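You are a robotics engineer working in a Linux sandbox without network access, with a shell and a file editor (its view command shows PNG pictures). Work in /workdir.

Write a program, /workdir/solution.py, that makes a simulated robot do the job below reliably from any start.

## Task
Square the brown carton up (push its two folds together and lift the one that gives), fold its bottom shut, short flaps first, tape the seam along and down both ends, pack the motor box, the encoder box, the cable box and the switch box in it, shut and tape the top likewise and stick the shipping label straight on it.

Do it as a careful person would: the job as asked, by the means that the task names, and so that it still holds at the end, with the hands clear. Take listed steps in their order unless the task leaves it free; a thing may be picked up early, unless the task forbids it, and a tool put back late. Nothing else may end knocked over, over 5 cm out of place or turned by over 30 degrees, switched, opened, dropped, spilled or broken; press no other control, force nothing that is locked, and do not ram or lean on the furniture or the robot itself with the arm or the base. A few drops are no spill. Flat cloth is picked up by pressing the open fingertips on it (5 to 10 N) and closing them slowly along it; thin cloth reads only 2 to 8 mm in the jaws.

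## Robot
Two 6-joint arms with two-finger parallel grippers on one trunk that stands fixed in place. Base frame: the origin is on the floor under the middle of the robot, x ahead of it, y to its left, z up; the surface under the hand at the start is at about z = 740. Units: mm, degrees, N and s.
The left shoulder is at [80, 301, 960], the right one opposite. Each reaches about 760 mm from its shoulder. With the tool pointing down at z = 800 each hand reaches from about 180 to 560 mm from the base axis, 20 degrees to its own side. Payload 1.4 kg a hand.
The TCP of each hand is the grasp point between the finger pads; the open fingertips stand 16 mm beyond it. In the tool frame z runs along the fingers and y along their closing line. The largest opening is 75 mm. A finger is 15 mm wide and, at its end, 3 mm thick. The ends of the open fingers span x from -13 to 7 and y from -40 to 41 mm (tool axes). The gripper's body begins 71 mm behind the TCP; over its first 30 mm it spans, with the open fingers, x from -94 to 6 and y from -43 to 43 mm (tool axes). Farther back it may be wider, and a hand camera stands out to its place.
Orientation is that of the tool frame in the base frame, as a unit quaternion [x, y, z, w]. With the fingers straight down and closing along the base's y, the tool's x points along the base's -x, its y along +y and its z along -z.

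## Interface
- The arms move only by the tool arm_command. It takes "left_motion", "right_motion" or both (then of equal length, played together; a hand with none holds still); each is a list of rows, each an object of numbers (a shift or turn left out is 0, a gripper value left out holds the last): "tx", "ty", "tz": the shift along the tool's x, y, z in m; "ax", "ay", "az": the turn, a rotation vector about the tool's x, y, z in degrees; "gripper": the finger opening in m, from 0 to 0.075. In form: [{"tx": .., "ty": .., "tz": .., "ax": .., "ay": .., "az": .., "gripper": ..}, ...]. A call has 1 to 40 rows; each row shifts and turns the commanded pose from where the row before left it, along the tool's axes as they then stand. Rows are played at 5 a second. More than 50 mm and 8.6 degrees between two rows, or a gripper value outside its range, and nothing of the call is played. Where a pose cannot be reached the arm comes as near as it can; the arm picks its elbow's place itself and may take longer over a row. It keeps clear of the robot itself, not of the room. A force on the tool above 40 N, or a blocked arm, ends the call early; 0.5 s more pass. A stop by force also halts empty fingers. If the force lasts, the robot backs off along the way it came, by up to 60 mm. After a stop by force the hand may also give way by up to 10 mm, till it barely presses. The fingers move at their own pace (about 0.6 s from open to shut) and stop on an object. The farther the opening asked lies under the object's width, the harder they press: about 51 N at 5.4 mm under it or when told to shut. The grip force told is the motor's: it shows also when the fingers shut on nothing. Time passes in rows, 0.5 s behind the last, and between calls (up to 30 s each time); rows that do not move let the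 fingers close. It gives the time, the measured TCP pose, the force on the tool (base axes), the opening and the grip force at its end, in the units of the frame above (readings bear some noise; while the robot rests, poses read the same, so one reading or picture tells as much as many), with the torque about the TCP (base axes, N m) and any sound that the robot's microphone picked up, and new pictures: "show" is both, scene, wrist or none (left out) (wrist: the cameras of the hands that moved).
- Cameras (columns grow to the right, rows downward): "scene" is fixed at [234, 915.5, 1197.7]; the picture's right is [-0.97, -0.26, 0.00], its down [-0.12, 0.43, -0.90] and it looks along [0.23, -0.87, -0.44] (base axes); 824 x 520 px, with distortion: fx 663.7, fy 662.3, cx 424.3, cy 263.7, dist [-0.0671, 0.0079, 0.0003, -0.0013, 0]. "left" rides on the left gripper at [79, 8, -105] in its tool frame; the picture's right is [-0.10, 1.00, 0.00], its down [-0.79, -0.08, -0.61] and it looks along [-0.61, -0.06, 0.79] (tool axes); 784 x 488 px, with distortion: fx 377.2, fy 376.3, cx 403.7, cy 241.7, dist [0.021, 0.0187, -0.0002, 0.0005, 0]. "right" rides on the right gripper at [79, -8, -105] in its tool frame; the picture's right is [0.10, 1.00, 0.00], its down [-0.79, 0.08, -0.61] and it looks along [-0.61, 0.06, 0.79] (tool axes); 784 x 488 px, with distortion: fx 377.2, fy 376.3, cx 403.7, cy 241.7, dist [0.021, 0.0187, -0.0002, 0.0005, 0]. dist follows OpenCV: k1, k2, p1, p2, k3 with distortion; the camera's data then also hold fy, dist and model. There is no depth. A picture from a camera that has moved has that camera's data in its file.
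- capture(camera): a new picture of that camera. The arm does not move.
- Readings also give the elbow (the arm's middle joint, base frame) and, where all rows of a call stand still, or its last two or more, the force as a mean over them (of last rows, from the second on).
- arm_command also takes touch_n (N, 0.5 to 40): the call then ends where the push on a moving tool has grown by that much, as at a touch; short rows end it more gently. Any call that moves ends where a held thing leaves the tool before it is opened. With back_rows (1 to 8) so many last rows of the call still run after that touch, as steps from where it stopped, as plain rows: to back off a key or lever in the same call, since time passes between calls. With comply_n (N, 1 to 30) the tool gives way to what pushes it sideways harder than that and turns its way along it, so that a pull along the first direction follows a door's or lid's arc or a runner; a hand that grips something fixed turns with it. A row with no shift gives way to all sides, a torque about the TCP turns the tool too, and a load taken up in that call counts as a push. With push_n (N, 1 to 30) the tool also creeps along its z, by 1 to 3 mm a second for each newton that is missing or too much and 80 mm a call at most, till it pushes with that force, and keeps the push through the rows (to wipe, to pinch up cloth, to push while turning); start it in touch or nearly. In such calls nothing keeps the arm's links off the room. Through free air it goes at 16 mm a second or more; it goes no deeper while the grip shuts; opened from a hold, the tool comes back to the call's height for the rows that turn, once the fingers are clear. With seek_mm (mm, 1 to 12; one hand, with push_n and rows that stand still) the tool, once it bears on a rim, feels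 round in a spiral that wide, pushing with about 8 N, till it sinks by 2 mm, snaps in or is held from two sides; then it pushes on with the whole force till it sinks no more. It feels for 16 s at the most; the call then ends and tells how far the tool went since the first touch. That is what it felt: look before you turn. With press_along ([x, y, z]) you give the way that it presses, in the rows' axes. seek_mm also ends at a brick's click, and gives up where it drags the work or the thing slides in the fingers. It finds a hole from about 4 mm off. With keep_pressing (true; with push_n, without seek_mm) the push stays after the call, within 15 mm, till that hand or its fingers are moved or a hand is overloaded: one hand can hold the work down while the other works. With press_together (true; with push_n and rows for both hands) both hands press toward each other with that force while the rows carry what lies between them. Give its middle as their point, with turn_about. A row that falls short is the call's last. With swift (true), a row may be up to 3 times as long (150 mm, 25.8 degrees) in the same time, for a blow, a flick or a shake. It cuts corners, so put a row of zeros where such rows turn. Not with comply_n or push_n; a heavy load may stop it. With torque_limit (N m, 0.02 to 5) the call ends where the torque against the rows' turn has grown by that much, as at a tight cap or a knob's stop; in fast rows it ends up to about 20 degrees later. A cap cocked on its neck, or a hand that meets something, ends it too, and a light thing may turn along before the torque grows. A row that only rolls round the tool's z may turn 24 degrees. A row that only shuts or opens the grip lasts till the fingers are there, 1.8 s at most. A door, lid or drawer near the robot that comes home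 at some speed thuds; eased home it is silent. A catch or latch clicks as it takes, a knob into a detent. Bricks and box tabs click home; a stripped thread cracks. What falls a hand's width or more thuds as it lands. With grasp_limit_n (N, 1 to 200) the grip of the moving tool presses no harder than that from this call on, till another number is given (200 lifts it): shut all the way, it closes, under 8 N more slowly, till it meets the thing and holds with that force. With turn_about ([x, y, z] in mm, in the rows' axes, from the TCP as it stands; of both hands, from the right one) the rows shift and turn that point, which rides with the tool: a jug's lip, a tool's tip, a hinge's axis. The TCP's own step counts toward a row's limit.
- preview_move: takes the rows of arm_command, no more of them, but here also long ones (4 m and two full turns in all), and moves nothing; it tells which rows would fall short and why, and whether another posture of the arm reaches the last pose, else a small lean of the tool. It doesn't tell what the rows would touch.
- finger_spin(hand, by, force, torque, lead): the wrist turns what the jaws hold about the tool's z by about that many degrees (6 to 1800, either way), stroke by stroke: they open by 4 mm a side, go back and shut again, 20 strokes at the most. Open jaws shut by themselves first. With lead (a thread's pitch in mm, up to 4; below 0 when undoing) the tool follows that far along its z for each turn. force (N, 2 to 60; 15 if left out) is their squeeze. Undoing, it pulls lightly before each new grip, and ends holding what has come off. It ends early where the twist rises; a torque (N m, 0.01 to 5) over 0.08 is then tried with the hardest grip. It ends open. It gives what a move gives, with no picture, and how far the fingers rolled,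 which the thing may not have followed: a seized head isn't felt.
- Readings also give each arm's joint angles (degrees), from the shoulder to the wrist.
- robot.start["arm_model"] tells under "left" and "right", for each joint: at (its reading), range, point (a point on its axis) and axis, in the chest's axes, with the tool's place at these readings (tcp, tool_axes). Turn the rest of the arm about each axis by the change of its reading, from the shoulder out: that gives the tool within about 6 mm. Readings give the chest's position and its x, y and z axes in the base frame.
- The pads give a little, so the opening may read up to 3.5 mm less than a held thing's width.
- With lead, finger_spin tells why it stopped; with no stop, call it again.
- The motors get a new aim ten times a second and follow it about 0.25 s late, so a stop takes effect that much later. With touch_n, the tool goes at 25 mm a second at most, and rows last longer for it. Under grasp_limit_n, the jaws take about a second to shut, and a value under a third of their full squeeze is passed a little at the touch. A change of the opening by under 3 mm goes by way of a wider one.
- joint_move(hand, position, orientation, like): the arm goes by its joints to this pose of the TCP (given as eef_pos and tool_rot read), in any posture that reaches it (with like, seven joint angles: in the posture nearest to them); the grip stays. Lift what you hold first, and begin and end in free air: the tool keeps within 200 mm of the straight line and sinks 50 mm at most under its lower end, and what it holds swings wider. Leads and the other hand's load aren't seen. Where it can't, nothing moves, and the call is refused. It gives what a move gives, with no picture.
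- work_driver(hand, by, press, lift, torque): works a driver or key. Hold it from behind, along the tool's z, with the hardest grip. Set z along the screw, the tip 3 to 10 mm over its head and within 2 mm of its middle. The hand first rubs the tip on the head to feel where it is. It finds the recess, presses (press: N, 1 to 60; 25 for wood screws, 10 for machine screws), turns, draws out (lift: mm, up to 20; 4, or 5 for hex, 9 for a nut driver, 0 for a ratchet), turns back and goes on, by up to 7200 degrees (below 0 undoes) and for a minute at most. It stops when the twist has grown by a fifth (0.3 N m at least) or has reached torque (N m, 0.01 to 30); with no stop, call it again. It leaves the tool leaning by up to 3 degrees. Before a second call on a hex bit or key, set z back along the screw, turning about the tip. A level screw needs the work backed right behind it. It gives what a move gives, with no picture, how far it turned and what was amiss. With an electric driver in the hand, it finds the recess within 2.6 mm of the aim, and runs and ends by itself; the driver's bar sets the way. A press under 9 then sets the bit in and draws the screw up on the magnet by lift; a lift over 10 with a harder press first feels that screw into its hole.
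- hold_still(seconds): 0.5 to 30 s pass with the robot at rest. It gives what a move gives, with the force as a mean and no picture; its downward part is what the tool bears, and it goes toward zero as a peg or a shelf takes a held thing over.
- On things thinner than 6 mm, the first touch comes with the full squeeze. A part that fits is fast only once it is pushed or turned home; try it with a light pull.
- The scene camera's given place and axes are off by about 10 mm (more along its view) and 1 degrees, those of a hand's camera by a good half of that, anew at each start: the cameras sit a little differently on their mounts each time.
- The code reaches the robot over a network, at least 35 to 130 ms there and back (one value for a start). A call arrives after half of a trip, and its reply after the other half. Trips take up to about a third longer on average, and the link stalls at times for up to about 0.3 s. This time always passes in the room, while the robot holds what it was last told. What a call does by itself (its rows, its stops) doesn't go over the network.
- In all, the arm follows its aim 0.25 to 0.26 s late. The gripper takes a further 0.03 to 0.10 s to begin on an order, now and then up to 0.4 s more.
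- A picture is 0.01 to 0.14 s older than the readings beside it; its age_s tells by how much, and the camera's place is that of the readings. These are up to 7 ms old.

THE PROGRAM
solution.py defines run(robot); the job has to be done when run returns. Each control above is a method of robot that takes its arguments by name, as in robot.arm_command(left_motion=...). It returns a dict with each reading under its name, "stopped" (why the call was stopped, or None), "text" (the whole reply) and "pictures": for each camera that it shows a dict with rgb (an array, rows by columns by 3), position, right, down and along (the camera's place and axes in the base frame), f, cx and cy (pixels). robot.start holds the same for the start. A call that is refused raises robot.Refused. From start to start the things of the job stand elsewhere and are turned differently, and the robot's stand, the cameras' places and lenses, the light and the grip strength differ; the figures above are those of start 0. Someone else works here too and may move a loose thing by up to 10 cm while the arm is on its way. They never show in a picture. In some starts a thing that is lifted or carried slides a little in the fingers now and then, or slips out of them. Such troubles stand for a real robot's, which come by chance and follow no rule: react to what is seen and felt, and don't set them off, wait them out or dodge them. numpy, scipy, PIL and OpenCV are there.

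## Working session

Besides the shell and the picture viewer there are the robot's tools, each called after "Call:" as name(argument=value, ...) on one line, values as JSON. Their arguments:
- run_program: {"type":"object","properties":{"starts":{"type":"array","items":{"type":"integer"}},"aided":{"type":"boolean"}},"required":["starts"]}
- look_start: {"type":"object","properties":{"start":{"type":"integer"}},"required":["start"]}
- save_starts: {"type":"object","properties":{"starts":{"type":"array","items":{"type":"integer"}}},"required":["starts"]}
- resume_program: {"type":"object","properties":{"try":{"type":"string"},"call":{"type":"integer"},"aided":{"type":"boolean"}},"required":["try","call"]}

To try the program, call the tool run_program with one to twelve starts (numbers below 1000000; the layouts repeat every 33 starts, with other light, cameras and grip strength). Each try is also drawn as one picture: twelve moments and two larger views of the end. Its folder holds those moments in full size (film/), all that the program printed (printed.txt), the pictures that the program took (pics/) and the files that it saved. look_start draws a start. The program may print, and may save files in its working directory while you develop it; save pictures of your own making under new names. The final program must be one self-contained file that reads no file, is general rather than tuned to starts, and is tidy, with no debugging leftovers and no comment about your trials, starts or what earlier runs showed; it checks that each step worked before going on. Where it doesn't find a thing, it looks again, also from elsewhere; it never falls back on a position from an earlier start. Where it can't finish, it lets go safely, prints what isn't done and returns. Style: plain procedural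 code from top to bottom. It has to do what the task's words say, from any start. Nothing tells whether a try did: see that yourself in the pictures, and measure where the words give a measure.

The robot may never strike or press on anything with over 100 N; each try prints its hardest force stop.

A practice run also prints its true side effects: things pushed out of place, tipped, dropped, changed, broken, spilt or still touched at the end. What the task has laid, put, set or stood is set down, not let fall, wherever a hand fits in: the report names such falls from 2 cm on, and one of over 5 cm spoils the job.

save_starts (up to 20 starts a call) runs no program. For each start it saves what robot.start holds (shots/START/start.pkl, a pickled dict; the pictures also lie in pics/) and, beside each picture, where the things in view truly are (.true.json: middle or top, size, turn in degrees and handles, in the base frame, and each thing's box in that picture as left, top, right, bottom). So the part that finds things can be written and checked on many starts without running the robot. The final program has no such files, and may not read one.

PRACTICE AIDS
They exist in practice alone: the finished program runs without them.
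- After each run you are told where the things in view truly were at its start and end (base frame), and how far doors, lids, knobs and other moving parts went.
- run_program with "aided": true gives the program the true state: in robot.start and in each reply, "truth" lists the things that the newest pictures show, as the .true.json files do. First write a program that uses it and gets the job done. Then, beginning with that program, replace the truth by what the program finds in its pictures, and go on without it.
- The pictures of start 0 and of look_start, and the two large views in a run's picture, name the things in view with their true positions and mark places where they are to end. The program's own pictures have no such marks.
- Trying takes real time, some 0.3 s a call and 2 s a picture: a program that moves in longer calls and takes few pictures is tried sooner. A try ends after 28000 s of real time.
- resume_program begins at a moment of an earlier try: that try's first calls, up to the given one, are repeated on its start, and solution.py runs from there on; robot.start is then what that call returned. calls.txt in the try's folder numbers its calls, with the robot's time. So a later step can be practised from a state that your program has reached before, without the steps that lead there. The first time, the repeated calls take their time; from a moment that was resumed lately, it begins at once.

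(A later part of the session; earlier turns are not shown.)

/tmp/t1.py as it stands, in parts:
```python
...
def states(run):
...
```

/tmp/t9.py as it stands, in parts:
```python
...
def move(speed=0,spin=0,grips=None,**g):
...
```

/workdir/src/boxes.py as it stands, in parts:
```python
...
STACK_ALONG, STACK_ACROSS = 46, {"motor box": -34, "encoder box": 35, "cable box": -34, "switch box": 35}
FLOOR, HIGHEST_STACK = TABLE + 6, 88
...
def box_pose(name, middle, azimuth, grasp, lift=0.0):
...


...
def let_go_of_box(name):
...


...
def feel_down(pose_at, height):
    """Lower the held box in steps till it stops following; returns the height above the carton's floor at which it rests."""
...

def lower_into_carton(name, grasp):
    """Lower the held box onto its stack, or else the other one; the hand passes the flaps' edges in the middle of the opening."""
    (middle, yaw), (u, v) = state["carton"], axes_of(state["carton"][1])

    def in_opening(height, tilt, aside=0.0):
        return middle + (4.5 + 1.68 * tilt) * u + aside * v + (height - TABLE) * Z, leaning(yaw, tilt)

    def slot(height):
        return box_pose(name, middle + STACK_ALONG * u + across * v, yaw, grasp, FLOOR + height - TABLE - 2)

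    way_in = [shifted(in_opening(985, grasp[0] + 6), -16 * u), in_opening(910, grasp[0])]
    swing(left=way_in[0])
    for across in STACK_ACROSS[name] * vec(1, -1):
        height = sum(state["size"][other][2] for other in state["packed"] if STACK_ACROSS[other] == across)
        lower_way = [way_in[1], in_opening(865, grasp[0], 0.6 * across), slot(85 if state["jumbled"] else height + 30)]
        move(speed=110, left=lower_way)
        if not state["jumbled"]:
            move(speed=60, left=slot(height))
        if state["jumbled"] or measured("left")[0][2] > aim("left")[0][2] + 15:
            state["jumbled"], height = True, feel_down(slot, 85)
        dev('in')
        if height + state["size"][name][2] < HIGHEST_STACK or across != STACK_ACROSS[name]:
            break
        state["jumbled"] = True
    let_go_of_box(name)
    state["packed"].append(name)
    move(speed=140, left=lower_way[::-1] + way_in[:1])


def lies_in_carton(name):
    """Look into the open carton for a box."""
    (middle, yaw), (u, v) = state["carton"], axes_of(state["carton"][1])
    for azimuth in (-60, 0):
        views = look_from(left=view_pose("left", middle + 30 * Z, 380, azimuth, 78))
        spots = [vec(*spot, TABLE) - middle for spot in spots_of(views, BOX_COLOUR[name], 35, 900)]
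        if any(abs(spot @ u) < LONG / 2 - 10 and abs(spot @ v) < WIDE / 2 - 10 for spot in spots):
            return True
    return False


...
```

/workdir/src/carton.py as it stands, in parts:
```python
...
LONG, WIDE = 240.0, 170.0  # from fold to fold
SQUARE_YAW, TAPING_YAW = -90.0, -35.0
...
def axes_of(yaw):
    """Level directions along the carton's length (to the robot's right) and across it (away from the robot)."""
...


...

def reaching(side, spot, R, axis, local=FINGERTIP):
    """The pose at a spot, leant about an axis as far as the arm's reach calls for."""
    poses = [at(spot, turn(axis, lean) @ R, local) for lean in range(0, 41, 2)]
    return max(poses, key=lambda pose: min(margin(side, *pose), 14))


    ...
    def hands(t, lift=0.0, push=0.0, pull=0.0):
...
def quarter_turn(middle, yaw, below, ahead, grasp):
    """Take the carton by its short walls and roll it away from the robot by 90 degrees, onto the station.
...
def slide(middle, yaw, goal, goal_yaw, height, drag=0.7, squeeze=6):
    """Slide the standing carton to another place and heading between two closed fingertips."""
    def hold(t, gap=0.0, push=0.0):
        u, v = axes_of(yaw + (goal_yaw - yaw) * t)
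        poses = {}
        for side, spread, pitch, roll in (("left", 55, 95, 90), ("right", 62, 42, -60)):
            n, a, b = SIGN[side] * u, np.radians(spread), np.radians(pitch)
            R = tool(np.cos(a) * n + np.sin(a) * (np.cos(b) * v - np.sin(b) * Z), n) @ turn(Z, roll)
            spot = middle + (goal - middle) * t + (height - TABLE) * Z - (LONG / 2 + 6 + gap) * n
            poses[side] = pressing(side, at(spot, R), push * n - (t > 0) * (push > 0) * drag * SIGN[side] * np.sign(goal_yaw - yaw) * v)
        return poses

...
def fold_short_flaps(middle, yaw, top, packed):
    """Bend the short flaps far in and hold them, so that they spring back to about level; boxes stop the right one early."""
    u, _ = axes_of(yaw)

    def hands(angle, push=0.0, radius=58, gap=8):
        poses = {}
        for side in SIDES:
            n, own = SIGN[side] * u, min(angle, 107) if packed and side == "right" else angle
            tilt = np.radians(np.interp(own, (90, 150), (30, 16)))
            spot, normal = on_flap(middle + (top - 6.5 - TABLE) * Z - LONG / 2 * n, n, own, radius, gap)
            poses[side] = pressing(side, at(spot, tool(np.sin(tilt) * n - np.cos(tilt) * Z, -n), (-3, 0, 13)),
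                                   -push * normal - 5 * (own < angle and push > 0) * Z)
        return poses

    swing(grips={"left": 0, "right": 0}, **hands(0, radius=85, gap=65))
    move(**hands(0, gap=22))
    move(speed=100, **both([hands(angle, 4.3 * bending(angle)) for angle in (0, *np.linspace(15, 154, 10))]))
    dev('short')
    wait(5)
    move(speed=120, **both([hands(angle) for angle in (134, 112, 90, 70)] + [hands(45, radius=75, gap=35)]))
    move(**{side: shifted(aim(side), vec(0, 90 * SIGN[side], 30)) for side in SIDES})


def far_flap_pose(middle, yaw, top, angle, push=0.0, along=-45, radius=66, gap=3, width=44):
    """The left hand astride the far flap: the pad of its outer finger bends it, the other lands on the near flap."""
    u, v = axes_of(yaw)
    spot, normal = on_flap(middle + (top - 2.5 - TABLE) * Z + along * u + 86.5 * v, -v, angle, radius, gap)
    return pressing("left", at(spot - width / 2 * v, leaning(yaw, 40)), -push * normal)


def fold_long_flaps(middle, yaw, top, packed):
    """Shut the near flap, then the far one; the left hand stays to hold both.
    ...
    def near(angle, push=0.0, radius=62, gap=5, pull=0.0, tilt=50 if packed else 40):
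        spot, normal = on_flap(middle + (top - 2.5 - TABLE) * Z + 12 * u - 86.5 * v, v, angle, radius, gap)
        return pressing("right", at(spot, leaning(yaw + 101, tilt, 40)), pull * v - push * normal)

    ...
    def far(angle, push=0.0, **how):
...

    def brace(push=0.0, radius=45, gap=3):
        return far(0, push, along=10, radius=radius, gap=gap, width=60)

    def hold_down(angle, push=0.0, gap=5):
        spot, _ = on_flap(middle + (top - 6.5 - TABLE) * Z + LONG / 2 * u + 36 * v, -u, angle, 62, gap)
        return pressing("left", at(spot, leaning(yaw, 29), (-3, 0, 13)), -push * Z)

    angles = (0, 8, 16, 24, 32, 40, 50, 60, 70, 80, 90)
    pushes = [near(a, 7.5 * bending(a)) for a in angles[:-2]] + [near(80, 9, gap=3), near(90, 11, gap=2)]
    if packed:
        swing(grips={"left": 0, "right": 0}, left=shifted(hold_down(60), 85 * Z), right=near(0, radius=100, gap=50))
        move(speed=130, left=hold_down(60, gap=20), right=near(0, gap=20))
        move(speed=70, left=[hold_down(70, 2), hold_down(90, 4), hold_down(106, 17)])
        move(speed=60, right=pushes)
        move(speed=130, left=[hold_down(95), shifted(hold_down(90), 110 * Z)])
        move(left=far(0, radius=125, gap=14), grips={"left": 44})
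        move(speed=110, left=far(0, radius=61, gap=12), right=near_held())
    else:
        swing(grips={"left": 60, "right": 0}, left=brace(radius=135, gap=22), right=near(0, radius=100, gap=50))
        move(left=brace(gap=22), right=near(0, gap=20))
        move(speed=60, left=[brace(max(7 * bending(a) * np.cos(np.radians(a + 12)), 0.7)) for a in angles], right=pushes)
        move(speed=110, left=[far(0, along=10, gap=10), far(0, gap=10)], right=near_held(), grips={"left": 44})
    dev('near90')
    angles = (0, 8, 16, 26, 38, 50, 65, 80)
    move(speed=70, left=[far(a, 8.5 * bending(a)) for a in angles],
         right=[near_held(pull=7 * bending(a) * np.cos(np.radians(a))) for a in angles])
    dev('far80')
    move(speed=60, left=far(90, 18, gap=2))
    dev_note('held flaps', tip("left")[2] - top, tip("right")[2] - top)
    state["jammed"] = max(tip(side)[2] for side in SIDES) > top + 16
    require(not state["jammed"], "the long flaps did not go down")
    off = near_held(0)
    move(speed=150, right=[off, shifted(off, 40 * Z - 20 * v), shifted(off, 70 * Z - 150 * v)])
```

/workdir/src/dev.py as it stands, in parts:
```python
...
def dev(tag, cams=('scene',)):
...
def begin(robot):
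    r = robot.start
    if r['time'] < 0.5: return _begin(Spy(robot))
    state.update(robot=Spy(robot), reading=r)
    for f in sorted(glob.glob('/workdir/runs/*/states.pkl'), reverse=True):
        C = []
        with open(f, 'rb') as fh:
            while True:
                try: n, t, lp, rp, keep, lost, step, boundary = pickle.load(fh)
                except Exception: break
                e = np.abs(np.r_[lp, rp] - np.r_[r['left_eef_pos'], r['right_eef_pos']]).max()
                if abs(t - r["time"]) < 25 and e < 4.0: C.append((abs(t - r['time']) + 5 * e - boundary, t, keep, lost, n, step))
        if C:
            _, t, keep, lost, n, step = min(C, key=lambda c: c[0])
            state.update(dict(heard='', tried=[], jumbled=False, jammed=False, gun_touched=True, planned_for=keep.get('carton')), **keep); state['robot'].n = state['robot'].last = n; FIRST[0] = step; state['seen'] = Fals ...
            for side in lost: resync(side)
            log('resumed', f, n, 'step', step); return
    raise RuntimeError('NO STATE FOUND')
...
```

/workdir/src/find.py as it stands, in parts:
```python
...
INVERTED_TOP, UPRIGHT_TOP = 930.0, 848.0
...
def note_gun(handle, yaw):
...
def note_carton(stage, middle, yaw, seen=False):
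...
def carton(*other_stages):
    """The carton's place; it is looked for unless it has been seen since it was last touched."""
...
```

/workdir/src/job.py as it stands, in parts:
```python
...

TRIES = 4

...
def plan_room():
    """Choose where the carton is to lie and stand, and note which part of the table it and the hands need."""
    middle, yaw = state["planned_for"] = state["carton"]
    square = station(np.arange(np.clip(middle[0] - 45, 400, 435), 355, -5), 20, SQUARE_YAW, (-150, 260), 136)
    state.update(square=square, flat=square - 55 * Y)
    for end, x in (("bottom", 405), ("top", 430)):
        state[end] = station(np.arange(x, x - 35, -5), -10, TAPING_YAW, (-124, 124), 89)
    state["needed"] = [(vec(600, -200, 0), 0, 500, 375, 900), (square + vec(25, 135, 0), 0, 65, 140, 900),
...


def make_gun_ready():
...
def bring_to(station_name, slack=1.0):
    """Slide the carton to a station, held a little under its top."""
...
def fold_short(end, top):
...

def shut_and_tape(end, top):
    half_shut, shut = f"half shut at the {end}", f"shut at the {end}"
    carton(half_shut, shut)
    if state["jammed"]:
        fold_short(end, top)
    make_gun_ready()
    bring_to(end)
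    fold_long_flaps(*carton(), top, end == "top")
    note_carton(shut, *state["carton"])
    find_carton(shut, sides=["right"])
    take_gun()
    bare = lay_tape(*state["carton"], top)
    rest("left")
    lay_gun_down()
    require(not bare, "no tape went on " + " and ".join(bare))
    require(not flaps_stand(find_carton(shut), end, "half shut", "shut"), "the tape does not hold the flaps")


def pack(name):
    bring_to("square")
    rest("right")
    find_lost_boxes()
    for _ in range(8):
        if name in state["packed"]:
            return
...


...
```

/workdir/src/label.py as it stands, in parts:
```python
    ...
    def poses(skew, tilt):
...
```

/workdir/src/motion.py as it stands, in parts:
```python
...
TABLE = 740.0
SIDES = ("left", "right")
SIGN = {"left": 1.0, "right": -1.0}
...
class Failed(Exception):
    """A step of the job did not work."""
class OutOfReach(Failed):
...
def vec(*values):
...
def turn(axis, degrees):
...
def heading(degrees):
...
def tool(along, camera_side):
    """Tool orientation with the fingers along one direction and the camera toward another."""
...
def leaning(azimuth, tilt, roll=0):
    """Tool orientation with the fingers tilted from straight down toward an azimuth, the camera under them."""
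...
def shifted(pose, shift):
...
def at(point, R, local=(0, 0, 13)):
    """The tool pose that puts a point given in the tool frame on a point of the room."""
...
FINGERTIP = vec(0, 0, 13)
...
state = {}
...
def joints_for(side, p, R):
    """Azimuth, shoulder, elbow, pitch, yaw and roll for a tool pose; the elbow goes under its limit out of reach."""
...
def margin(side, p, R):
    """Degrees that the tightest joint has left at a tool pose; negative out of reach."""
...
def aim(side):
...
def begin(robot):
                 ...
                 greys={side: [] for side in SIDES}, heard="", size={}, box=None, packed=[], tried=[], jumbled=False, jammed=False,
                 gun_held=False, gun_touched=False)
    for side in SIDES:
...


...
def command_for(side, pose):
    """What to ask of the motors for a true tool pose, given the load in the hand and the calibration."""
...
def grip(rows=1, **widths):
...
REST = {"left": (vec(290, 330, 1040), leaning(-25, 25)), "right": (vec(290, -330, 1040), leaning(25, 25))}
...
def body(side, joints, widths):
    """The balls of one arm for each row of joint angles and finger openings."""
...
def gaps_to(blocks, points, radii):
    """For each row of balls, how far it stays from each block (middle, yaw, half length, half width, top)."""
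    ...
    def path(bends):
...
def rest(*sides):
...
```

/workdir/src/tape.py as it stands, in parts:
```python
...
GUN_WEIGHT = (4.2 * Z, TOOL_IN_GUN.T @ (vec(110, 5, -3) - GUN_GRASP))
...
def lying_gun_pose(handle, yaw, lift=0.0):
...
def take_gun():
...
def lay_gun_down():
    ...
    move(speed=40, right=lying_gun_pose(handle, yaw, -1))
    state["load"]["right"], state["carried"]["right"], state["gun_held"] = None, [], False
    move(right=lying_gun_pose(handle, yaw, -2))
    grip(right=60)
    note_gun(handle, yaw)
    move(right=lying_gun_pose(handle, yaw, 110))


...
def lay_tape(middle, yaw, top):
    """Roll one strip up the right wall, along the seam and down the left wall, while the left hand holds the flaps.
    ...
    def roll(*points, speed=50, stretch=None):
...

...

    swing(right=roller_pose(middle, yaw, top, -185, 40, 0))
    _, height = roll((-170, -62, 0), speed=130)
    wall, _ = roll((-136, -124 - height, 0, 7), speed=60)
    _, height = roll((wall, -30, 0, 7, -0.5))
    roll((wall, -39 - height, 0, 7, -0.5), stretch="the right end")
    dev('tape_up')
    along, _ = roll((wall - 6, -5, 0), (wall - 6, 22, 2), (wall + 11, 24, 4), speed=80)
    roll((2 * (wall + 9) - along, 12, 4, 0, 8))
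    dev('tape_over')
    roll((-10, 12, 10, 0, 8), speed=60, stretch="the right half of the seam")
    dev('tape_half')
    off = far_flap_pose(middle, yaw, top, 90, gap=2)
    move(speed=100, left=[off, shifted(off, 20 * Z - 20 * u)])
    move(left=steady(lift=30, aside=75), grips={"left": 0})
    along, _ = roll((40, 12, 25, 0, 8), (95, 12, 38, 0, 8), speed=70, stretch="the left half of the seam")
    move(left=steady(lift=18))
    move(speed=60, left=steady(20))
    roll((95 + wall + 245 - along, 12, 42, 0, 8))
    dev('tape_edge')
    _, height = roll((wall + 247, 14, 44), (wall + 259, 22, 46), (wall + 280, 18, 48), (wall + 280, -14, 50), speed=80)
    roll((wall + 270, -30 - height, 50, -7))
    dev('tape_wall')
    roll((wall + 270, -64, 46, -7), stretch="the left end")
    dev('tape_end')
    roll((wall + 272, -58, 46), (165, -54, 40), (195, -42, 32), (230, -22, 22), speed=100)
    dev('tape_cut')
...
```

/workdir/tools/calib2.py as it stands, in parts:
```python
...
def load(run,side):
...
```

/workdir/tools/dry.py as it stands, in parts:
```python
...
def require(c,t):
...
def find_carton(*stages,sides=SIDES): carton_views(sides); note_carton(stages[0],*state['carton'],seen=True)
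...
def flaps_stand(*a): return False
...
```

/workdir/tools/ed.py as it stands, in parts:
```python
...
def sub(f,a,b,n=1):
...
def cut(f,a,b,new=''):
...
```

```bash
cd /workdir && cat tools/ed.py && grep -h -B1 "held flaps" runs/104_start{38,48,53}/log.txt | cut -c1-150 && cat > /tmp/e1.py <<'E'
exec(open('/workdir/tools/ed.py').read())
sub('tape','''    _, height = roll((-170, -62, 0), speed=130)
    wall, _ = roll((-136, -124 - height, 0, 7), speed=60)
    _, height = roll((wall, -30, 0, 7, -0.5))
    roll((wall, -39 - height, 0, 7, -0.5), stretch="the right end")
''','''    for push in (9.5, 11.5, 13):
        _, height = roll((-170, -62, 0), speed=130)
        wall, _ = roll((-136, -124 - height, 0, push), speed=70)
        _, height = roll((wall, -30, 0, push, -0.5))
        if "rip" in state["heard"]:
            break
        roll((wall - 12, -34, 0), speed=100)
    else:
        raise Failed("the tape does not take hold")
    roll((wall, -39 - height, 0, push, -0.5), stretch="the right end")
''',1)
sub('tape','''    roll((2 * (wall + 9) - along, 12, 4, 0, 8))''','''    roll((2 * (wall + 9) - along, 12, 4, 0, 9))''',1)
sub('tape','''    roll((-10, 12, 10, 0, 8), speed=60,''','''    roll((-24, 12, 9, 0, 9), speed=60,''',1)
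sub('tape','''    off = far_flap_pose(middle, yaw, top, 90, gap=2)
''','''    off = far_flap_pose(middle, yaw, top, 90, along=-56, gap=2)
''',1)
sub('tape','''roll((40, 12, 25, 0, 8), (95, 12, 38, 0, 8), speed=70''','''roll((40, 12, 25, 0, 9), (95, 12, 38, 0, 9), speed=70''',1)
sub('tape','''    roll((95 + wall + 245 - along, 12, 42, 0, 8))
''','''    level = roll((95 + wall + 245 - along, 12, 42, 0, 9))[1] - 8
''',1)
sub('tape','''    _, height = roll((wall + 247, 14, 44), (wall + 259, 22, 46), (wall + 280, 18, 48), (wall + 280, -14, 50), speed=80)
    roll((wall + 270, -30 - height, 50, -7))
''','''    round_edge = ((247, 14), (259, 22), (275, 17), (275, -15))
    _, height = roll(*((wall + along, level + height, 44) for along, height in round_edge), speed=80)
    roll((wall + 270, 2 * level - 32 - height, 47, -8))
''',1)
sub('tape','''    roll((wall + 270, -64, 46, -7), stretch="the left end")''','''    roll((wall + 270, level - 65, 46, -8), stretch="the left end")''',1)
sub('tape','''    roll((wall + 272, -58, 46), (165, -54, 40), (195, -42, 32), (230, -22, 22), speed=100)''','''    roll((wall + 272, -58, 45), (165, -54, 38), (195, -42, 29), (228, -22, 19), speed=100)''',1)
sub('tape','''    state["load"]["right"], state["carried"]["right"], state["gun_held"] = None, [], False
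    move(right=lying_gun_pose(handle, yaw, -2))
    grip(right=60)
    note_gun(handle, yaw)
    move(right=lying_gun_pose(handle, yaw, 110))
''','''    state["load"]["right"] = None
    move(right=lying_gun_pose(handle, yaw, -2))
    try:
        grip(right=60)
    finally:
        state["carried"]["right"], state["gun_held"] = [], False
        note_gun(handle, yaw)
    move(right=lying_gun_pose(handle, yaw, 110))
''',1)
sub('carton','''def far_flap_pose(middle, yaw, top, angle, push=0.0, along=-45, radius=66, gap=3, width=44):''','''def far_flap_pose(middle, yaw, top, angle, push=0.0, along=-45, radius=66, gap=3, width=44, ahead=0.0):''',1)
sub('carton','''leaning(yaw, 40)), -push * normal)''','''leaning(yaw, 40)), ahead * u - push * normal)''',1)
sub('carton','''left=far(90, 18, gap=2))''','''left=far(90, 18, gap=2, ahead=3))''',1)
cut('job','def shut_and_tape','def pack','''def shut_and_tape(end, top):
    half_shut, shut = f"half shut at the {end}", f"shut at the {end}"
    if state["taped"] != end:
        carton(half_shut, shut)
        if state["jammed"]:
            fold_short(end, top)
        make_gun_ready()
        bring_to(end)
        fold_long_flaps(*carton(), top, end == "top")
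        note_carton(shut, *state["carton"])
        find_carton(shut, sides=["right"])
        take_gun()
        bare = lay_tape(*state["carton"], top)
        require(not bare, "no tape went on " + " and ".join(bare))
        state["taped"] = end
        rest("left")
        lay_gun_down()
    if flaps_stand(find_carton(shut), end, "half shut", "shut"):
        state["taped"] = None
        raise Failed("the tape does not hold the flaps")


''')
sub('job','TRIES = 4','TRIES = 6',1)
sub('motion','gun_held=False, gun_touched=False)','gun_held=False, gun_touched=False, taped=None)',1)
sub('dev',"gun_touched=True, planned_for","gun_touched=True, taped=None, planned_for",1)
E
python3 /tmp/e1.py; sed -n '/^def shut_and_tape/,/^def pack/p' src/job.py | tail -8
```

```text
import os; os.chdir('/workdir')
def sub(f,a,b,n=1):
    f=f'src/{f}.py'; s=open(f).read(); assert s.count(a)>=1,(f,a); assert n==0 or s.count(a)==n,(f,a,s.count(a)); open(f,'w').write(s.replace(a,b))
def cut(f,a,b,new=''):
    f=f'src/{f}.py'; s=open(f).read(); i=s.index(a); j=s.index(b,i) if b else len(s); open(f,'w').write(s[:i]+new+s[j:])
#154 t=275.0 fold_long_flaps L[352.3  28.8 937.4] e[ 58.4 -51.3  71.9] F[-1.5  2.1 19.3] w44.1 
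   NOTE held flaps -2.83 0.92
--
#310 t=628.9 fold_long_flaps L[382.1  21.7 855.6] e[ 66.9 -56.5  71.5] F[-1.4  2.  18.9] w44.1 
   NOTE held flaps -2.64 -1.55
--
#132 t=236.9 fold_long_flaps L[358.3  30.6 938.6] e[ 63.8 -47.5  73.4] F[-0.2  3.8 17.4] w44.0 
   NOTE held flaps -1.53 -1.73
--
#309 t=616.0 fold_long_flaps L[382.7  22.3 854.5] e[ 68.1 -53.4  70.4] F[-0.8  1.  19.7] w44.5 
   NOTE held flaps -3.81 -2.88
--
#143 t=250.6 fold_long_flaps L[353.4  33.5 939.2] e[ 59.8 -46.6  74.2] F[ 0.9  1.7 19.7] w44.1 
   NOTE held flaps -1.0 0.52
--
#326 t=631.5 fold_long_flaps L[382.9  29.  857.7] e[ 68.9 -52.6  73.5] F[-0.6  2.4 20.2] w44.1 
   NOTE held flaps -0.55 -1.65
        rest("left")
        lay_gun_down()
    if flaps_stand(find_carton(shut), end, "half shut", "shut"):
        state["taped"] = None
        raise Failed("the tape does not hold the flaps")


def pack(name):
```

```bash
cd /workdir && cat > tools/mc.py <<'E'
"""margins of the fixed-pose steps over carton places and calibrations: mc.py [names]"""
import pickle,sys,os,glob,re,collections
os.chdir('/workdir'); LINES=[l for n in 'motion vision find carton tape boxes label job'.split() for l in open(f'src/{n}.py') if not re.match(r'\s*dev(_[a-z]+)?\(',l)]
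exec(compile(''.join(LINES),'SRC','exec')); np.set_printoptions(precision=0,suppress=True,linewidth=200)
if not os.path.exists('/tmp/errs.pkl'):
    E=[]
    for f in sorted(glob.glob('runs/10[24]_start*/states.pkl')):
        with open(f,'rb') as fh:
            while True:
                try: r=pickle.load(fh)
                except EOFError: break
        E.append(r[4])
    pickle.dump(E,open('/tmp/errs.pkl','wb'))
E=pickle.load(open('/tmp/errs.pkl','rb')); W=collections.defaultdict(list); NOM={}; WID={}
def site():
    fr=sys._getframe(2)
    while fr.f_code.co_name in('play','move','swing','grip','rest','roll','pressing','<listcomp>','<genexpr>','<dictcomp>','hold','hands','near','far','near_held','brace','hold_down','far_flap_pose','roller_pose','steady','wall_hold','rising','squeeze_poses','astride','on_top'): fr=fr.f_back
    return fr.f_lineno
def rec(kind,v,extra=''): W[site(),kind].append((v,extra,CASE))
def check_reach(side,poses):
    for p in poses: q=joints_for(side,*p); rec('true '+side,margin(side,*p),q)
_pressing=pressing
def pressing(side,pose,push,local=FINGERTIP):
    r=_pressing(side,pose,push,local); NOM[r[0].tobytes()]=pose; return r
def measured(side): a=aim(side); return NOM.get(a[0].tobytes(),a)
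def opening(side): return WID[side]
def play(paths,grips=None,grip_at=0,**k):
    WID.update(grips or {})
    for i in range(len(next(iter(paths.values())))):
        for side in paths: state['aim'][side]=paths[side][i]; rec('cmd '+side,margin(side,*paths[side][i]),joints_for(side,*paths[side][i]))
        c={s:command_for(s,aim(s)) for s in SIDES}; keep=state['errors'],state['carried']; state['errors']={s:np.zeros(16) for s in SIDES}; state['carried']={s:[] for s in SIDES}
        (a,ra),(b,rb)=(body(s,joints_for(s,*c[s])[None],np.array([WID[s]*1.])) for s in SIDES); state['errors'],state['carried']=keep
        rec('arms',(np.linalg.norm(a[0][:,None]-b[0][None],axis=2)-ra[:,None]-rb).min())
        rec('pole',min((np.hypot(p[0][:,0]+45,p[0][:,1])-r-32).min() for p,r in((a,ra),(b,rb))))
    for side in paths: state['aim'][side]=paths[side][-1]
_move=move
def move(**k):
    last={s:(k[s][-1] if isinstance(k[s],list) else k[s]) for s in SIDES if s in k}; _move(**k); state['aim'].update(last)
def swing(grips=None,**g): play({s:[p] for s,p in g.items()},grips)
def require(c,t): pass
def wait(s): pass
def require_still_there(*a): pass
def apart(*a): return 300
class H(dict):
    def __getitem__(s,k): return 'rip' if k=='heard' else dict.__getitem__(s,k)
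state=H()
def tape(m,y,top):
    state['aim']['left']=far_flap_pose(m,y,top,90,18,gap=2,ahead=3); WID.update(left=44,right=22); state['load']['right']=GUN_WEIGHT; lay_tape(m+6*heading(y),y,top)
rng=np.random.default_rng(0); U=lambda a:rng.uniform(-a,a)
def near(x,y,r,yaw,dy): a=U(np.pi); return vec(x+r*np.cos(a),y+r*np.sin(a),TABLE),yaw+U(dy)
SQ=lambda r=20,dy=6:near(rng.uniform(380,435),20,r,-90,dy); BO=lambda r=12,dy=4:near(rng.choice(BX),-10,r,TAPING_YAW,dy); TO=lambda r=12,dy=4:near(rng.choice(TX),-10,r,TAPING_YAW,dy)
BX,TX=eval(os.environ.get('BX','[405]')),eval(os.environ.get('TX','[430]'))
JOBS={'tapeb':lambda c:tape(*c,INVERTED_TOP),'tapet':lambda c:tape(*c,UPRIGHT_TOP),'longb':lambda c:fold_long_flaps(*c,INVERTED_TOP,False),'longt':lambda c:fold_long_flaps(*c,UPRIGHT_TOP,True),
 'slideb':lambda c:slide(*c,vec(420,20,TABLE),-90,INVERTED_TOP-38),'slidet':lambda c:slide(*c,vec(420,20,TABLE),-90,UPRIGHT_TOP-38,1.5,9),
 'shortb':lambda c:fold_short_flaps(*c,INVERTED_TOP,False),'shortt':lambda c:fold_short_flaps(*c,UPRIGHT_TOP,True),
 'sqslideb':lambda c:slide(*c,vec(405,-10,TABLE),-35,INVERTED_TOP-38),'sqslidet':lambda c:slide(*c,vec(430,-10,TABLE),-35,UPRIGHT_TOP-38,1.5,9),
 'turn1':lambda c:quarter_turn(*c,89,136,(10,0)),'turn2':lambda c:quarter_turn(*c,136,89,(0,0)),'turn3':lambda c:quarter_turn(*c,89,54,(-24,8))}
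PLACE={'tapeb':BO,'tapet':TO,'longb':BO,'longt':TO,'slideb':lambda:BO(45,7),'slidet':lambda:TO(45,7),'shortb':SQ,'shortt':SQ,'sqslideb':lambda:SQ(35,8),'sqslidet':lambda:SQ(35,8),**{f'turn{k}':lambda:SQ(33,8) for k in(1,2,3)}}
if __name__=='__main__':
  for name in sys.argv[1:] or JOBS:
    W.clear()
    for k in range(int(os.environ.get('N',24))):
        e=E[k%len(E)]; state.update(errors=e['errors'],aim=dict(REST),load=dict.fromkeys(SIDES),carried={s:[] for s in SIDES}); WID.update(left=0,right=0); NOM.clear()
        c=PLACE[name](); state['square']=vec(np.clip(c[0][0],400,435),20,TABLE); CASE=(c[0][:2],round(c[1])); JOBS[name](c)
    print('==',name)
    for (ln,kind),v in sorted(W.items()):
        w=min(v,key=lambda x:x[0])
        if w[0]<{'true':0,'cmd ':-2,'arms':15,'pole':15}[kind[:4]]: print(f'  {kind:10s} {w[0]:5.1f}',w[1],*w[2],'|',LINES[ln-1].strip()[:70])
E
time python3 tools/mc.py 2>&1 | cut -c1-190
```

```text
== tapeb
  arms        12.3  [417.  -7.] -32 | move(speed=100, left=[off, shifted(off, 20 * Z - 20 * u)])
== tapet
  arms        12.0  [441. -14.] -33 | move(speed=100, left=[off, shifted(off, 20 * Z - 20 * u)])
== longb
  arms         1.1  [398. -20.] -31 | move(speed=60, left=[brace(max(7 * bending(a) * np.cos(np.radians(a + 
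== longt
  cmd left    -5.8 [-35.  62.  10.  75.   2.  -4.] [437. -20.] -31 | swing(grips={"left": 0, "right": 0}, left=shifted(hold_down(60), 85 * 
  arms         5.1  [439. -18.] -36 | move(speed=60, right=pushes)
  arms        13.7  [439. -18.] -36 | move(speed=130, left=[hold_down(95), shifted(hold_down(90), 110 * Z)])
== slideb
  true right -54.5 [  9.  77. -38.  87.  54. -34.] [450. -13.] -28 | class OutOfReach(Failed):
  cmd right   -2.4 [  6.  75.  14.  76.  52. -19.] [450. -11.] -40 | swing(grips={"left": 0, "right": 0}, **hold(0, 28))
  cmd right   -2.8 [ 13.  76.  14.  76.  52. -19.] [445.  11.] -34 | move(speed=50, **both([hold(0, -4), hold(0, push=2), hold(0, push=sque
== slidet
  true right -37.4 [ 13.  85. -21.  73.  53. -26.] [455.  27.] -29 | class OutOfReach(Failed):
  cmd right   -3.0 [  8.  84.  14.  83.  56. -33.] [442. -53.] -31 | move(speed=50, **both([hold(0, -4), hold(0, push=2), hold(0, push=sque
== shortb
  true left  -21.5 [ -5.  46.  30. 104. -30.  91.] [447.  30.] -96 | class OutOfReach(Failed):
  cmd left   -21.5 [ -5.  46.  30. 104. -30.  91.] [447.  30.] -96 | swing(grips={"left": 0, "right": 0}, **hands(0, radius=85, gap=65))
  cmd left   -13.1 [ -8.  42.  41.  96. -30.  87.] [447.  30.] -96 | move(**hands(0, gap=22))
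  cmd left    -5.5 [-13.  40.  48.  88. -30.  82.] [447.  30.] -96 | move(speed=100, **both([hands(angle, 4.3 * bending(angle)) for angle i
  arms        11.4  [395.   9.] -91 | move(speed=120, **both([hands(angle) for angle in (134, 112, 90, 70)] 
  cmd left   -10.7 [-17.  44.  36.  93. -29.  77.] [447.  30.] -96 | move(speed=120, **both([hands(angle) for angle in (134, 112, 90, 70)] 
  cmd left   -32.0 [ -5.  52.  13. 115. -30.  90.] [447.  30.] -96 | move(**{side: shifted(aim(side), vec(0, 90 * SIGN[side], 30)) for side
  cmd right   -3.8 [ 16.  31.  50.  92.  29. -76.] [439.  38.] -86 | move(**{side: shifted(aim(side), vec(0, 90 * SIGN[side], 30)) for side
== shortt
== sqslideb
== sqslidet
== turn1
  true right  -7.6 [  9.  47. 161. -93.  41. 103.] [365.  33.] -98 | class OutOfReach(Failed):
  cmd right   -4.6 [  2.  46. 163. -90.  48.  98.] [365.  33.] -98 | move(**hold(0, 0, 28))
  cmd right   -8.9 [ 10.  47. 161. -94.  44. 103.] [365.  33.] -98 | move(speed=60, **hold(0, push=7))
  cmd right   -5.2 [ 10.  42. 162. -91.  44. 103.] [365.  33.] -98 | move(speed=120, spin=30, **both([hold(t, 12, push=7) for t in np.linsp
== turn2
== turn3
  true left   -7.2 [  3.  45. 171. -93. -54. -92.] [349.  23.] -85 | class OutOfReach(Failed):
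  true right  -4.4 [  3.  45. 167. -93.  49.  97.] [356.  -1.] -95 | class OutOfReach(Failed):
  cmd left    -7.7 [  2.  45. 171. -93. -57. -92.] [349.  23.] -85 | move(speed=60, **hold(0, push=7))
  cmd right   -5.3 [  4.  45. 167. -93.  52.  97.] [356.  -1.] -95 | move(speed=60, **hold(0, push=7))
  cmd left    -2.2 [  2.  38. 172. -87. -57. -92.] [349.  23.] -85 | move(speed=120, spin=30, **both([hold(t, 12, push=7) for t in np.linsp
real	0m31.192s
user	0m31.296s
sys	0m0.052s
```

```bash
cd /workdir && python3 - <<'E'
exec(open('/workdir/tools/ed.py').read())
s=open('tools/mc.py').read()
s=s.replace("rec('arms',(np.linalg.norm(a[0][:,None]-b[0][None],axis=2)-ra[:,None]-rb).min())","D=np.linalg.norm(a[0][:,None]-b[0][None],axis=2)-ra[:,None]-rb; ii,jj=np.unravel_index(D.argmin(),D.shape); rec('arms',D.min(),f'{NAMES[ii]} {NAMES[jj]} d{b[0][jj]-a[0][ii]} row {i}/{len(paths[side])}')")
s=s.replace("def site():","NAMES=[f'fin{i}' for i in range(18)]+[f'body{i}' for i in range(9)]+['h120','h150','h180','cam','c2','c3']+['up.5','up.75','elbow']+[f'fore{b}' for b in range(0,246,35)]+['link','w0','w25','w50','w72']\ndef site():")
s=s.replace("'rest','roll',","'rest','roll','reaching','<lambda>',").replace("fr=sys._getframe(2)\n","fr=sys._getframe(2)\n    if fr.f_code.co_name=='pressing': fr=fr.f_back\n").replace("'pressing','<listcomp>'","'pressing','check_reach','<listcomp>'")
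open('tools/mc.py','w').write(s)
sub('tape','roll((-24, 12, 9, 0, 9)','roll((-28, 12, 9, 0, 9)'); sub('tape','along=-56','along=-60')
sub('carton','''def reaching(side, spot, R, axis, local=FINGERTIP):''','''def reaching(side, spot, R, axis, local=FINGERTIP, enough=14):''')
sub('carton','min(margin(side, *pose), 14))','min(margin(side, *pose), enough))')
sub('carton','''            poses[side] = pressing(side, at(spot, tool(np.sin(tilt) * n - np.cos(tilt) * Z, -n), (-3, 0, 13)),
                                   -push * normal - 5 * (own < angle and push > 0) * Z)''','''            pose = reaching(side, spot, tool(np.sin(tilt) * n - np.cos(tilt) * Z, -n), u, (-3, 0, 13), enough=3)
            poses[side] = pressing(side, pose, -push * normal - 5 * (own < angle and push > 0) * Z)''')
sub('carton''',''' + [hands(45, radius=75, gap=35)]))
    move(**{side: shifted(aim(side), vec(0, 90 * SIGN[side], 30)) for side in SIDES})''',''' + [hands(45, radius=75, gap=35)]))
    move(**hands(0, radius=105, gap=62))''')
sub('carton','left=shifted(hold_down(60), 85 * Z), right','left=shifted(hold_down(60), 82 * Z - 30 * u), right')
sub('job','np.clip(middle[0] - 45, 400, 435)','np.clip(middle[0] - 45, 400, 420)')
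E
sed -i 's/rng.uniform(380,435)/rng.uniform(380,420)/' tools/mc.py; python3 tools/mc.py tapeb longb longt shortb 2>&1 | cut -c1-190
cat > /tmp/t4.py <<'E'
__name__='x'; exec(open('/workdir/tools/mc.py').read())
state.update(errors={s:np.zeros(16) for s in SIDES},carried={s:[] for s in SIDES})
for top in (UPRIGHT_TOP,INVERTED_TOP):
  for spread,pitch,roll in ((62,42,-60),(70,42,-60),(70,32,-60),(76,36,-60),(76,36,-80),(70,32,-80),(62,30,-60),(70,25,-70),(78,28,-80)):
    o=''
    for m,yaw in ((vec(455,-10,TABLE),-28),(vec(440,10,TABLE),-32),(vec(430,-10,TABLE),-35),(vec(410,20,TABLE),-90),(vec(375,20,TABLE),-92)):
        u,v=axes_of(yaw); n,a,b=-u,np.radians(spread),np.radians(pitch); R=tool(np.cos(a)*n+np.sin(a)*(np.cos(b)*v-np.sin(b)*Z),n)@turn(Z,roll)
        P=[at(m+(top-38-TABLE)*Z-(126+g)*n,R) for g in (0,24)]; pts,r=body('right',joints_for('right',*P[0])[None],np.array([0.]))
        o+=f' | {min(margin("right",*p) for p in P):4.0f} c{gaps_to([(m,yaw,124,89,top)],pts[:,6:],r[6:]).min():3.0f} t{(pts[0,:,2]-r).min()-TABLE:3.0f}'
    print(top,spread,pitch,roll,o)
E
python3 /tmp/t4.py
```

```text
== tapeb
== longb
  arms         1.3 fin17 body8 d[  4. -36.   3.] row 11/20 [395. -16.] -32 | move(speed=60, left=[brace(max(7 * bending(a) * np.cos(np.radians(a + 
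== longt
  arms         3.7 body3 fin0 d[-14. -31.   7.] row 12/21 [432.   2.] -39 | move(speed=60, right=pushes)
  arms        14.8 body6 body8 d[-45. -34.   2.] row 1/10 [432.   2.] -39 | move(speed=130, left=[hold_down(95), shifted(hold_down(90), 110 * Z)])
  cmd left    -4.5 [-36.  63.  11.  74.   0.  -1.] [431. -22.] -35 | move(speed=130, left=[hold_down(95), shifted(hold_down(90), 110 * Z)])
== shortb
  arms        11.0 body6 body8 d[ -4. -53.   2.] row 1/8 [379.  31.] -95 | move(speed=120, **both([hands(angle) for angle in (134, 112, 90, 70)] 
848.0 62 42 -60  |  -43 c 59 t144 |  -13 c  7 t 66 |   23 c  7 t 66 |   26 c  7 t 66 |   16 c  7 t 66
848.0 70 42 -60  |  -12 c  1 t 67 |   31 c  1 t 67 |   40 c  1 t 67 |   26 c  1 t 67 |   17 c  1 t 67
848.0 70 32 -60  |   21 c  1 t 50 |   33 c  1 t 50 |   33 c  1 t 50 |   19 c  1 t 50 |   10 c  1 t 50
848.0 76 36 -60  |   36 c -3 t 60 |   40 c -3 t 60 |   41 c -3 t 60 |   22 c -3 t 60 |   14 c -3 t 60
848.0 76 36 -80  |   38 c -5 t 48 |   41 c -5 t 48 |   41 c -5 t 48 |   23 c -5 t 48 |   16 c -5 t 48
848.0 70 32 -80  |   31 c -1 t 37 |   33 c -1 t 37 |   33 c -1 t 37 |   20 c -1 t 37 |   11 c -1 t 37
848.0 62 30 -60  |  -24 c 10 t 54 |   25 c  7 t 44 |   26 c  7 t 44 |   18 c  7 t 44 |    9 c  7 t 44
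848.0 70 25 -70  |   25 c  0 t 24 |   28 c  0 t 24 |   28 c  0 t 24 |   15 c  0 t 24 |    7 c  0 t 24
848.0 78 28 -80  |   34 c -7 t 28 |   37 c -7 t 28 |   38 c -7 t 28 |   19 c -7 t 28 |   11 c -7 t 28
930.0 62 42 -60  |  -54 c 80 t213 |  -24 c 16 t173 |   -4 c  7 t148 |   32 c  7 t148 |   23 c  7 t148
930.0 70 42 -60  |  -25 c 13 t174 |   14 c  1 t149 |   36 c  1 t149 |   33 c  1 t149 |   25 c  1 t149
930.0 70 32 -60  |   -3 c  1 t132 |   33 c  1 t132 |   33 c  1 t132 |   24 c  1 t132 |   16 c  1 t132
930.0 76 36 -60  |   25 c -3 t142 |   40 c -3 t142 |   41 c -3 t142 |   28 c -3 t142 |   21 c -3 t142
930.0 76 36 -80  |   33 c -5 t130 |   41 c -5 t130 |   41 c -5 t130 |   30 c -5 t130 |   24 c -5 t130
930.0 70 32 -80  |   20 c -1 t119 |   33 c -1 t119 |   33 c -1 t119 |   25 c -1 t119 |   18 c -1 t119
930.0 62 30 -60  |  -33 c 29 t161 |   12 c  7 t126 |   26 c  7 t126 |   22 c  7 t126 |   13 c  7 t126
930.0 70 25 -70  |   25 c  0 t106 |   28 c  0 t106 |   28 c  0 t106 |   19 c  0 t106 |   11 c  0 t106
930.0 78 28 -80  |   34 c -7 t110 |   37 c -7 t110 |   38 c -7 t110 |   24 c -7 t110 |   17 c -7 t110
```

```bash
cd /workdir && python3 - <<'E'
exec(open('/workdir/tools/ed.py').read())
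sub('carton','''    def brace(push=0.0, radius=45, gap=3):
        return far(0, push, along=10, radius=radius, gap=gap, width=60)''','''    def brace(push=0.0, radius=45, gap=3, width=32):
        return far(0, push, along=10, radius=radius, gap=gap, width=width)''')
sub('carton','left=brace(radius=135, gap=22), right','left=brace(radius=135, gap=22, width=60), right')
sub('carton','''        move(left=brace(gap=22), right=near(0, gap=20))
''','''        move(left=brace(gap=22, width=60), right=near(0, gap=20))
        move(left=brace(gap=12), grips={"left": 32})
''')
sub('carton','shifted(hold_down(90), 110 * Z)])','shifted(hold_down(90), 110 * Z - 30 * u)])')
sub('carton','+ 12 * u - 86.5 * v, v,','+ (NA if packed else 12) * u - 86.5 * v, v,')
cut('carton','    def hold(t, gap=0.0, push=0.0):\n        u, v = axes_of(yaw + (goal_yaw','    swing(grips={"left": 0, "right": 0}, **hold(0, 28))','''    def touching(side, t, gap, flatter):
        spread, pitch, roll = (55, 95, 90) if side == "left" else (62 + flatter, 42 - 0.6 * flatter, -60)
        u, v = axes_of(yaw + (goal_yaw - yaw) * t)
        n, a, b = SIGN[side] * u, np.radians(spread), np.radians(pitch)
        R = tool(np.cos(a) * n + np.sin(a) * (np.cos(b) * v - np.sin(b) * Z), n) @ turn(Z, roll)
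        return at(middle + (goal - middle) * t + (height - TABLE) * Z - (LONG / 2 + 6 + gap) * n, R)

    def hold(t, gap=0.0, push=0.0):
        u, v = axes_of(yaw + (goal_yaw - yaw) * t)
        way = push * u - (t > 0 and push > 0) * drag * np.sign(goal_yaw - yaw) * v
        return {side: pressing(side, touching(side, t, gap, flatter), SIGN[side] * way) for side in SIDES}

    flatter = max(range(0, 17, 2), key=lambda by: min(8, *(margin("right", *touching("right", t, 28, by)) for t in (0, 1))))
''')
E
for na in 12 -10 35; do echo NA=$na; sed "s/^rng=np/NA=$na; rng=np/" tools/mc.py > /tmp/mc.py; python3 /tmp/mc.py longt | cut -c1-150; done;  python3 /tmp/mc.py longb slideb slidet | cut -c1-170
```

```text
NA=12
== longt
  arms         5.2 body6 fin5 d[-27. -25.   5.] row 14/21 [422.  -1.] -35 | move(speed=60, right=pushes)
  arms        14.5 body6 body8 d[-42. -38.   3.] row 1/10 [422.  -1.] -35 | move(speed=130, left=[hold_down(95), shifted(hold_down(90), 110 * Z - 
NA=-10
== longt
  arms         6.9 body3 fin0 d[-30. -22.   7.] row 12/21 [422.  -1.] -35 | move(speed=60, right=pushes)
NA=35
== longt
  arms         1.2 body6 fin0 d[-18. -26.  -3.] row 12/21 [422.  -1.] -35 | move(speed=60, right=pushes)
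  arms        12.9 body6 body8 d[-23. -50.   3.] row 1/10 [422.  -1.] -35 | move(speed=130, left=[hold_down(95), shifted(hold_down(90), 110 * Z - 
== longb
== slideb
== slidet
```

```bash
cd /workdir && python3 - <<'E'
exec(open('/workdir/tools/ed.py').read())
sub('carton','(NA if packed else 12) * u','12 * u')
sub('carton','hold_down(106, 17)','hold_down(106, 14)')
cut('boxes','def lower_into_carton','def lies_in_carton','''def lower_into_carton(name, grasp):
    """Lower the held box onto its stack, or else the lower one; the hand passes the flaps' edges in the middle of the opening."""
    (middle, yaw), (u, v) = state["carton"], axes_of(state["carton"][1])

    def in_opening(height, tilt, aside=0.0):
        return middle + (4.5 + 1.68 * tilt) * u + aside * v + (height - TABLE) * Z, leaning(yaw, tilt)

    def lower_onto(across):
        def slot(height):
            return box_pose(name, middle + STACK_ALONG * u + across * v, yaw, grasp, FLOOR + height - TABLE - 2)

        height = sum(state["size"][other][2] for other in state["packed"] if STACK_ACROSS[other] == across)
        way = [way_in[1], in_opening(865, grasp[0], 0.6 * across), slot(85 if state["jumbled"] else height + 30)]
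        move(speed=110, left=way)
        if not state["jumbled"]:
            move(speed=60, left=slot(height))
        if state["jumbled"] or measured("left")[0][2] > aim("left")[0][2] + 15:
            state["jumbled"], height = True, feel_down(slot, 85)
        dev('in')
        return height, way

    way_in = [shifted(in_opening(985, grasp[0] + 6), -16 * u), in_opening(910, grasp[0])]
    swing(left=way_in[0])
    own, way_down = lower_onto(STACK_ACROSS[name])
    if own + state["size"][name][2] > HIGHEST_STACK:
        other, way_down = lower_onto(-STACK_ACROSS[name])
        if other > own - 8:
            _, way_down = lower_onto(STACK_ACROSS[name])
    let_go_of_box(name)
    state["packed"].append(name)
    move(speed=140, left=way_down[::-1] + way_in[:1])


''')
E
python3 tools/mc.py longt | cut -c1-150; sed -n 1,119p src/boxes.py
```

```text
== longt
  arms         3.6 body3 fin0 d[-18. -30.   1.] row 11/21 [422.  -1.] -35 | move(speed=60, right=pushes)
  arms        15.0 body6 body8 d[-42. -37.   8.] row 0/9 [422.  -1.] -35 | move(speed=130, left=[hold_down(95), shifted(hold_down(90), 110 * Z - 


# ---------------------------------------------------------------- boxes
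# A grasp is the tilt of the fingers and how far the box's middle lies beyond the TCP.
# The boxes go into two stacks at the right end, which leaves the left short flap room to be bent far in.

PACKING_GRASPS = [(28, -10), (20, 14)]
OTHER_GRASPS = [(tilt, 0) for tilt in (0, 15, 28, -14, -7, -26)] + [(tilt, 16) for tilt in (28, 38, 46)]
STACK_ALONG, STACK_ACROSS = 46, {"motor box": -34, "encoder box": 35, "cable box": -34, "switch box": 35}
FLOOR, HIGHEST_STACK = TABLE + 6, 88
HANDY, ASIDE = vec(400, 330, TABLE), vec(530, 430, TABLE)


def box_pose(name, middle, azimuth, grasp, lift=0.0):
    tilt, beyond = grasp
    return middle - beyond * heading(azimuth) + (max(23, state["size"][name][2] - 14) + lift) * Z, leaning(azimuth, tilt)


def box_balls(name, middle, yaw):
    length, width, height = state["size"][name]
    return np.array([middle + a * (length / 2 - 14) * heading(yaw) + b * (width / 2 - 14) * heading(yaw + 90) + height / 2 * Z
                     for a in (-1, 0, 1) for b in (-1, 1)])


def box_gap(name, middle, yaw):
    """How far a box at this place would be from the other things."""
    return room_gaps(box_balls(name, middle, yaw)[None], 17, (name, "table")).min()


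def in_the_way(name, middle, yaw, spare=0):
    return gaps_to(state["needed"], box_balls(name, middle, yaw)[None], 17).min() < spare


def tried_before(name, middle, how):
    return any(tried == (name, how) and np.linalg.norm(place - middle) < 10 for tried, place in state["tried"])


def can_grasp(name, middle, azimuth, grasp):
    poses = [box_pose(name, middle, azimuth, grasp, lift) for lift in (0, 50)]
    return not tried_before(name, middle, grasp) and fits("left", poses, state["size"][name][1] + 16, (name,))


def best_grasp(name, middle, yaw, grasps):
    """The first of the grasps that fits, with the way along the box in which the fingers lean; or None."""
    for grasp in grasps:
        ways = [azimuth for azimuth in (yaw, yaw + 180) if can_grasp(name, middle, azimuth, grasp)]
        if ways:
            return max(ways, key=lambda azimuth: margin("left", *box_pose(name, middle, azimuth, grasp))), grasp
    return None


def come_over(name, width, pose_at):
    """Look at a box and bring the hand over it; returns its place and how far it is turned, or None if it has been moved."""
    middle, yaw = state["room"][name][:2]
    for looked_twice in (False, True):
        find_box(name, middle)
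        now, turned = state["room"][name][0], wrap(state["room"][name][1] - yaw, 180)
        if np.linalg.norm(now - middle) > 12 or abs(turned) > 10:
            return None
        swing(left=pose_at(now, turned), grips={"left": width})
        covered = coverage([snapshot("left")], box_shape(state["size"][name]), (*now[:2], yaw + turned), BOX_COLOUR[name])
        dev_note('hover', covered)
        if looked_twice or covered > 0.7:
            return now, turned


def pick_box(name, azimuth, grasp):
    """Take a box up; False if it has been moved, so that the grasp has to be chosen anew."""
    width = state["size"][name][1]
    state["tried"].append(((name, grasp), state["room"][name][0]))
    seen = come_over(name, min(75, width + 24), lambda middle, turned: box_pose(name, middle, azimuth + turned, grasp, 50))
    if seen is None:
        return False
    middle, azimuth = seen[0], azimuth + seen[1]
    move(speed=90, left=box_pose(name, middle, azimuth, grasp))
    require(abs(measured("left")[0][2] - aim("left")[0][2]) < 13, f"the fingers came down on the {name}")
    grip(left=width - 8)
    dev('grasped')
    require(abs(opening("left") - width + 0.8) < 4, f"the fingers missed the {name}")
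    p, R = aim("left")
    state["carried"]["left"] = [(*R.T @ (ball - p), 18) for ball in box_balls(name, middle, azimuth)]
    state["box"] = name, middle, azimuth, grasp
    del state["room"][name]
    move(speed=120, left=box_pose(name, middle, azimuth, grasp, 50))
    return True


def holds_box():
    return state["box"] is not None and opening("left") > state["size"][state["box"][0]][1] - 5


def let_go_of_box(name):
    require(holds_box(), f"the {name} slipped out of the fingers")
    state["carried"]["left"], state["box"] = [], None
    grip(left=state["size"][name][1] + 11)


def set_box_down(name, middle, azimuth, grasp):
    swing(left=box_pose(name, middle, azimuth, grasp, 50))
    move(speed=90, left=box_pose(name, middle, azimuth, grasp, -2))
    let_go_of_box(name)
    note_box(name, middle, azimuth)
    move(speed=120, left=box_pose(name, middle, azimuth, grasp, 50))


def drag_poses(name, middle, goal, roll, lift=0.0):
    """The fingertips on a box on its way to a goal; they bear on its rear half, as far as they reach, lest it tip."""
    rear = np.clip(698 - np.linalg.norm((middle - SHOULDER["left"])[:2]), -10, 11)
    return [fingertips_on("left", place - rear * unit(goal - middle) + (state["size"][name][2] + lift) * Z, roll)
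            for place in np.linspace(middle, goal, 9)]


def drag_box(name, goal, roll):
    state["tried"].append(((name, roll), state["room"][name][0]))
    seen = come_over(name, 0, lambda middle, _: drag_poses(name, middle, goal, roll, 35)[0])
    if seen is None:
        return
    way = drag_poses(name, seen[0], goal, roll)
    move(speed=60, left=[shifted(way[0], -6 * Z), pressing("left", way[0], -7 * Z)])
```

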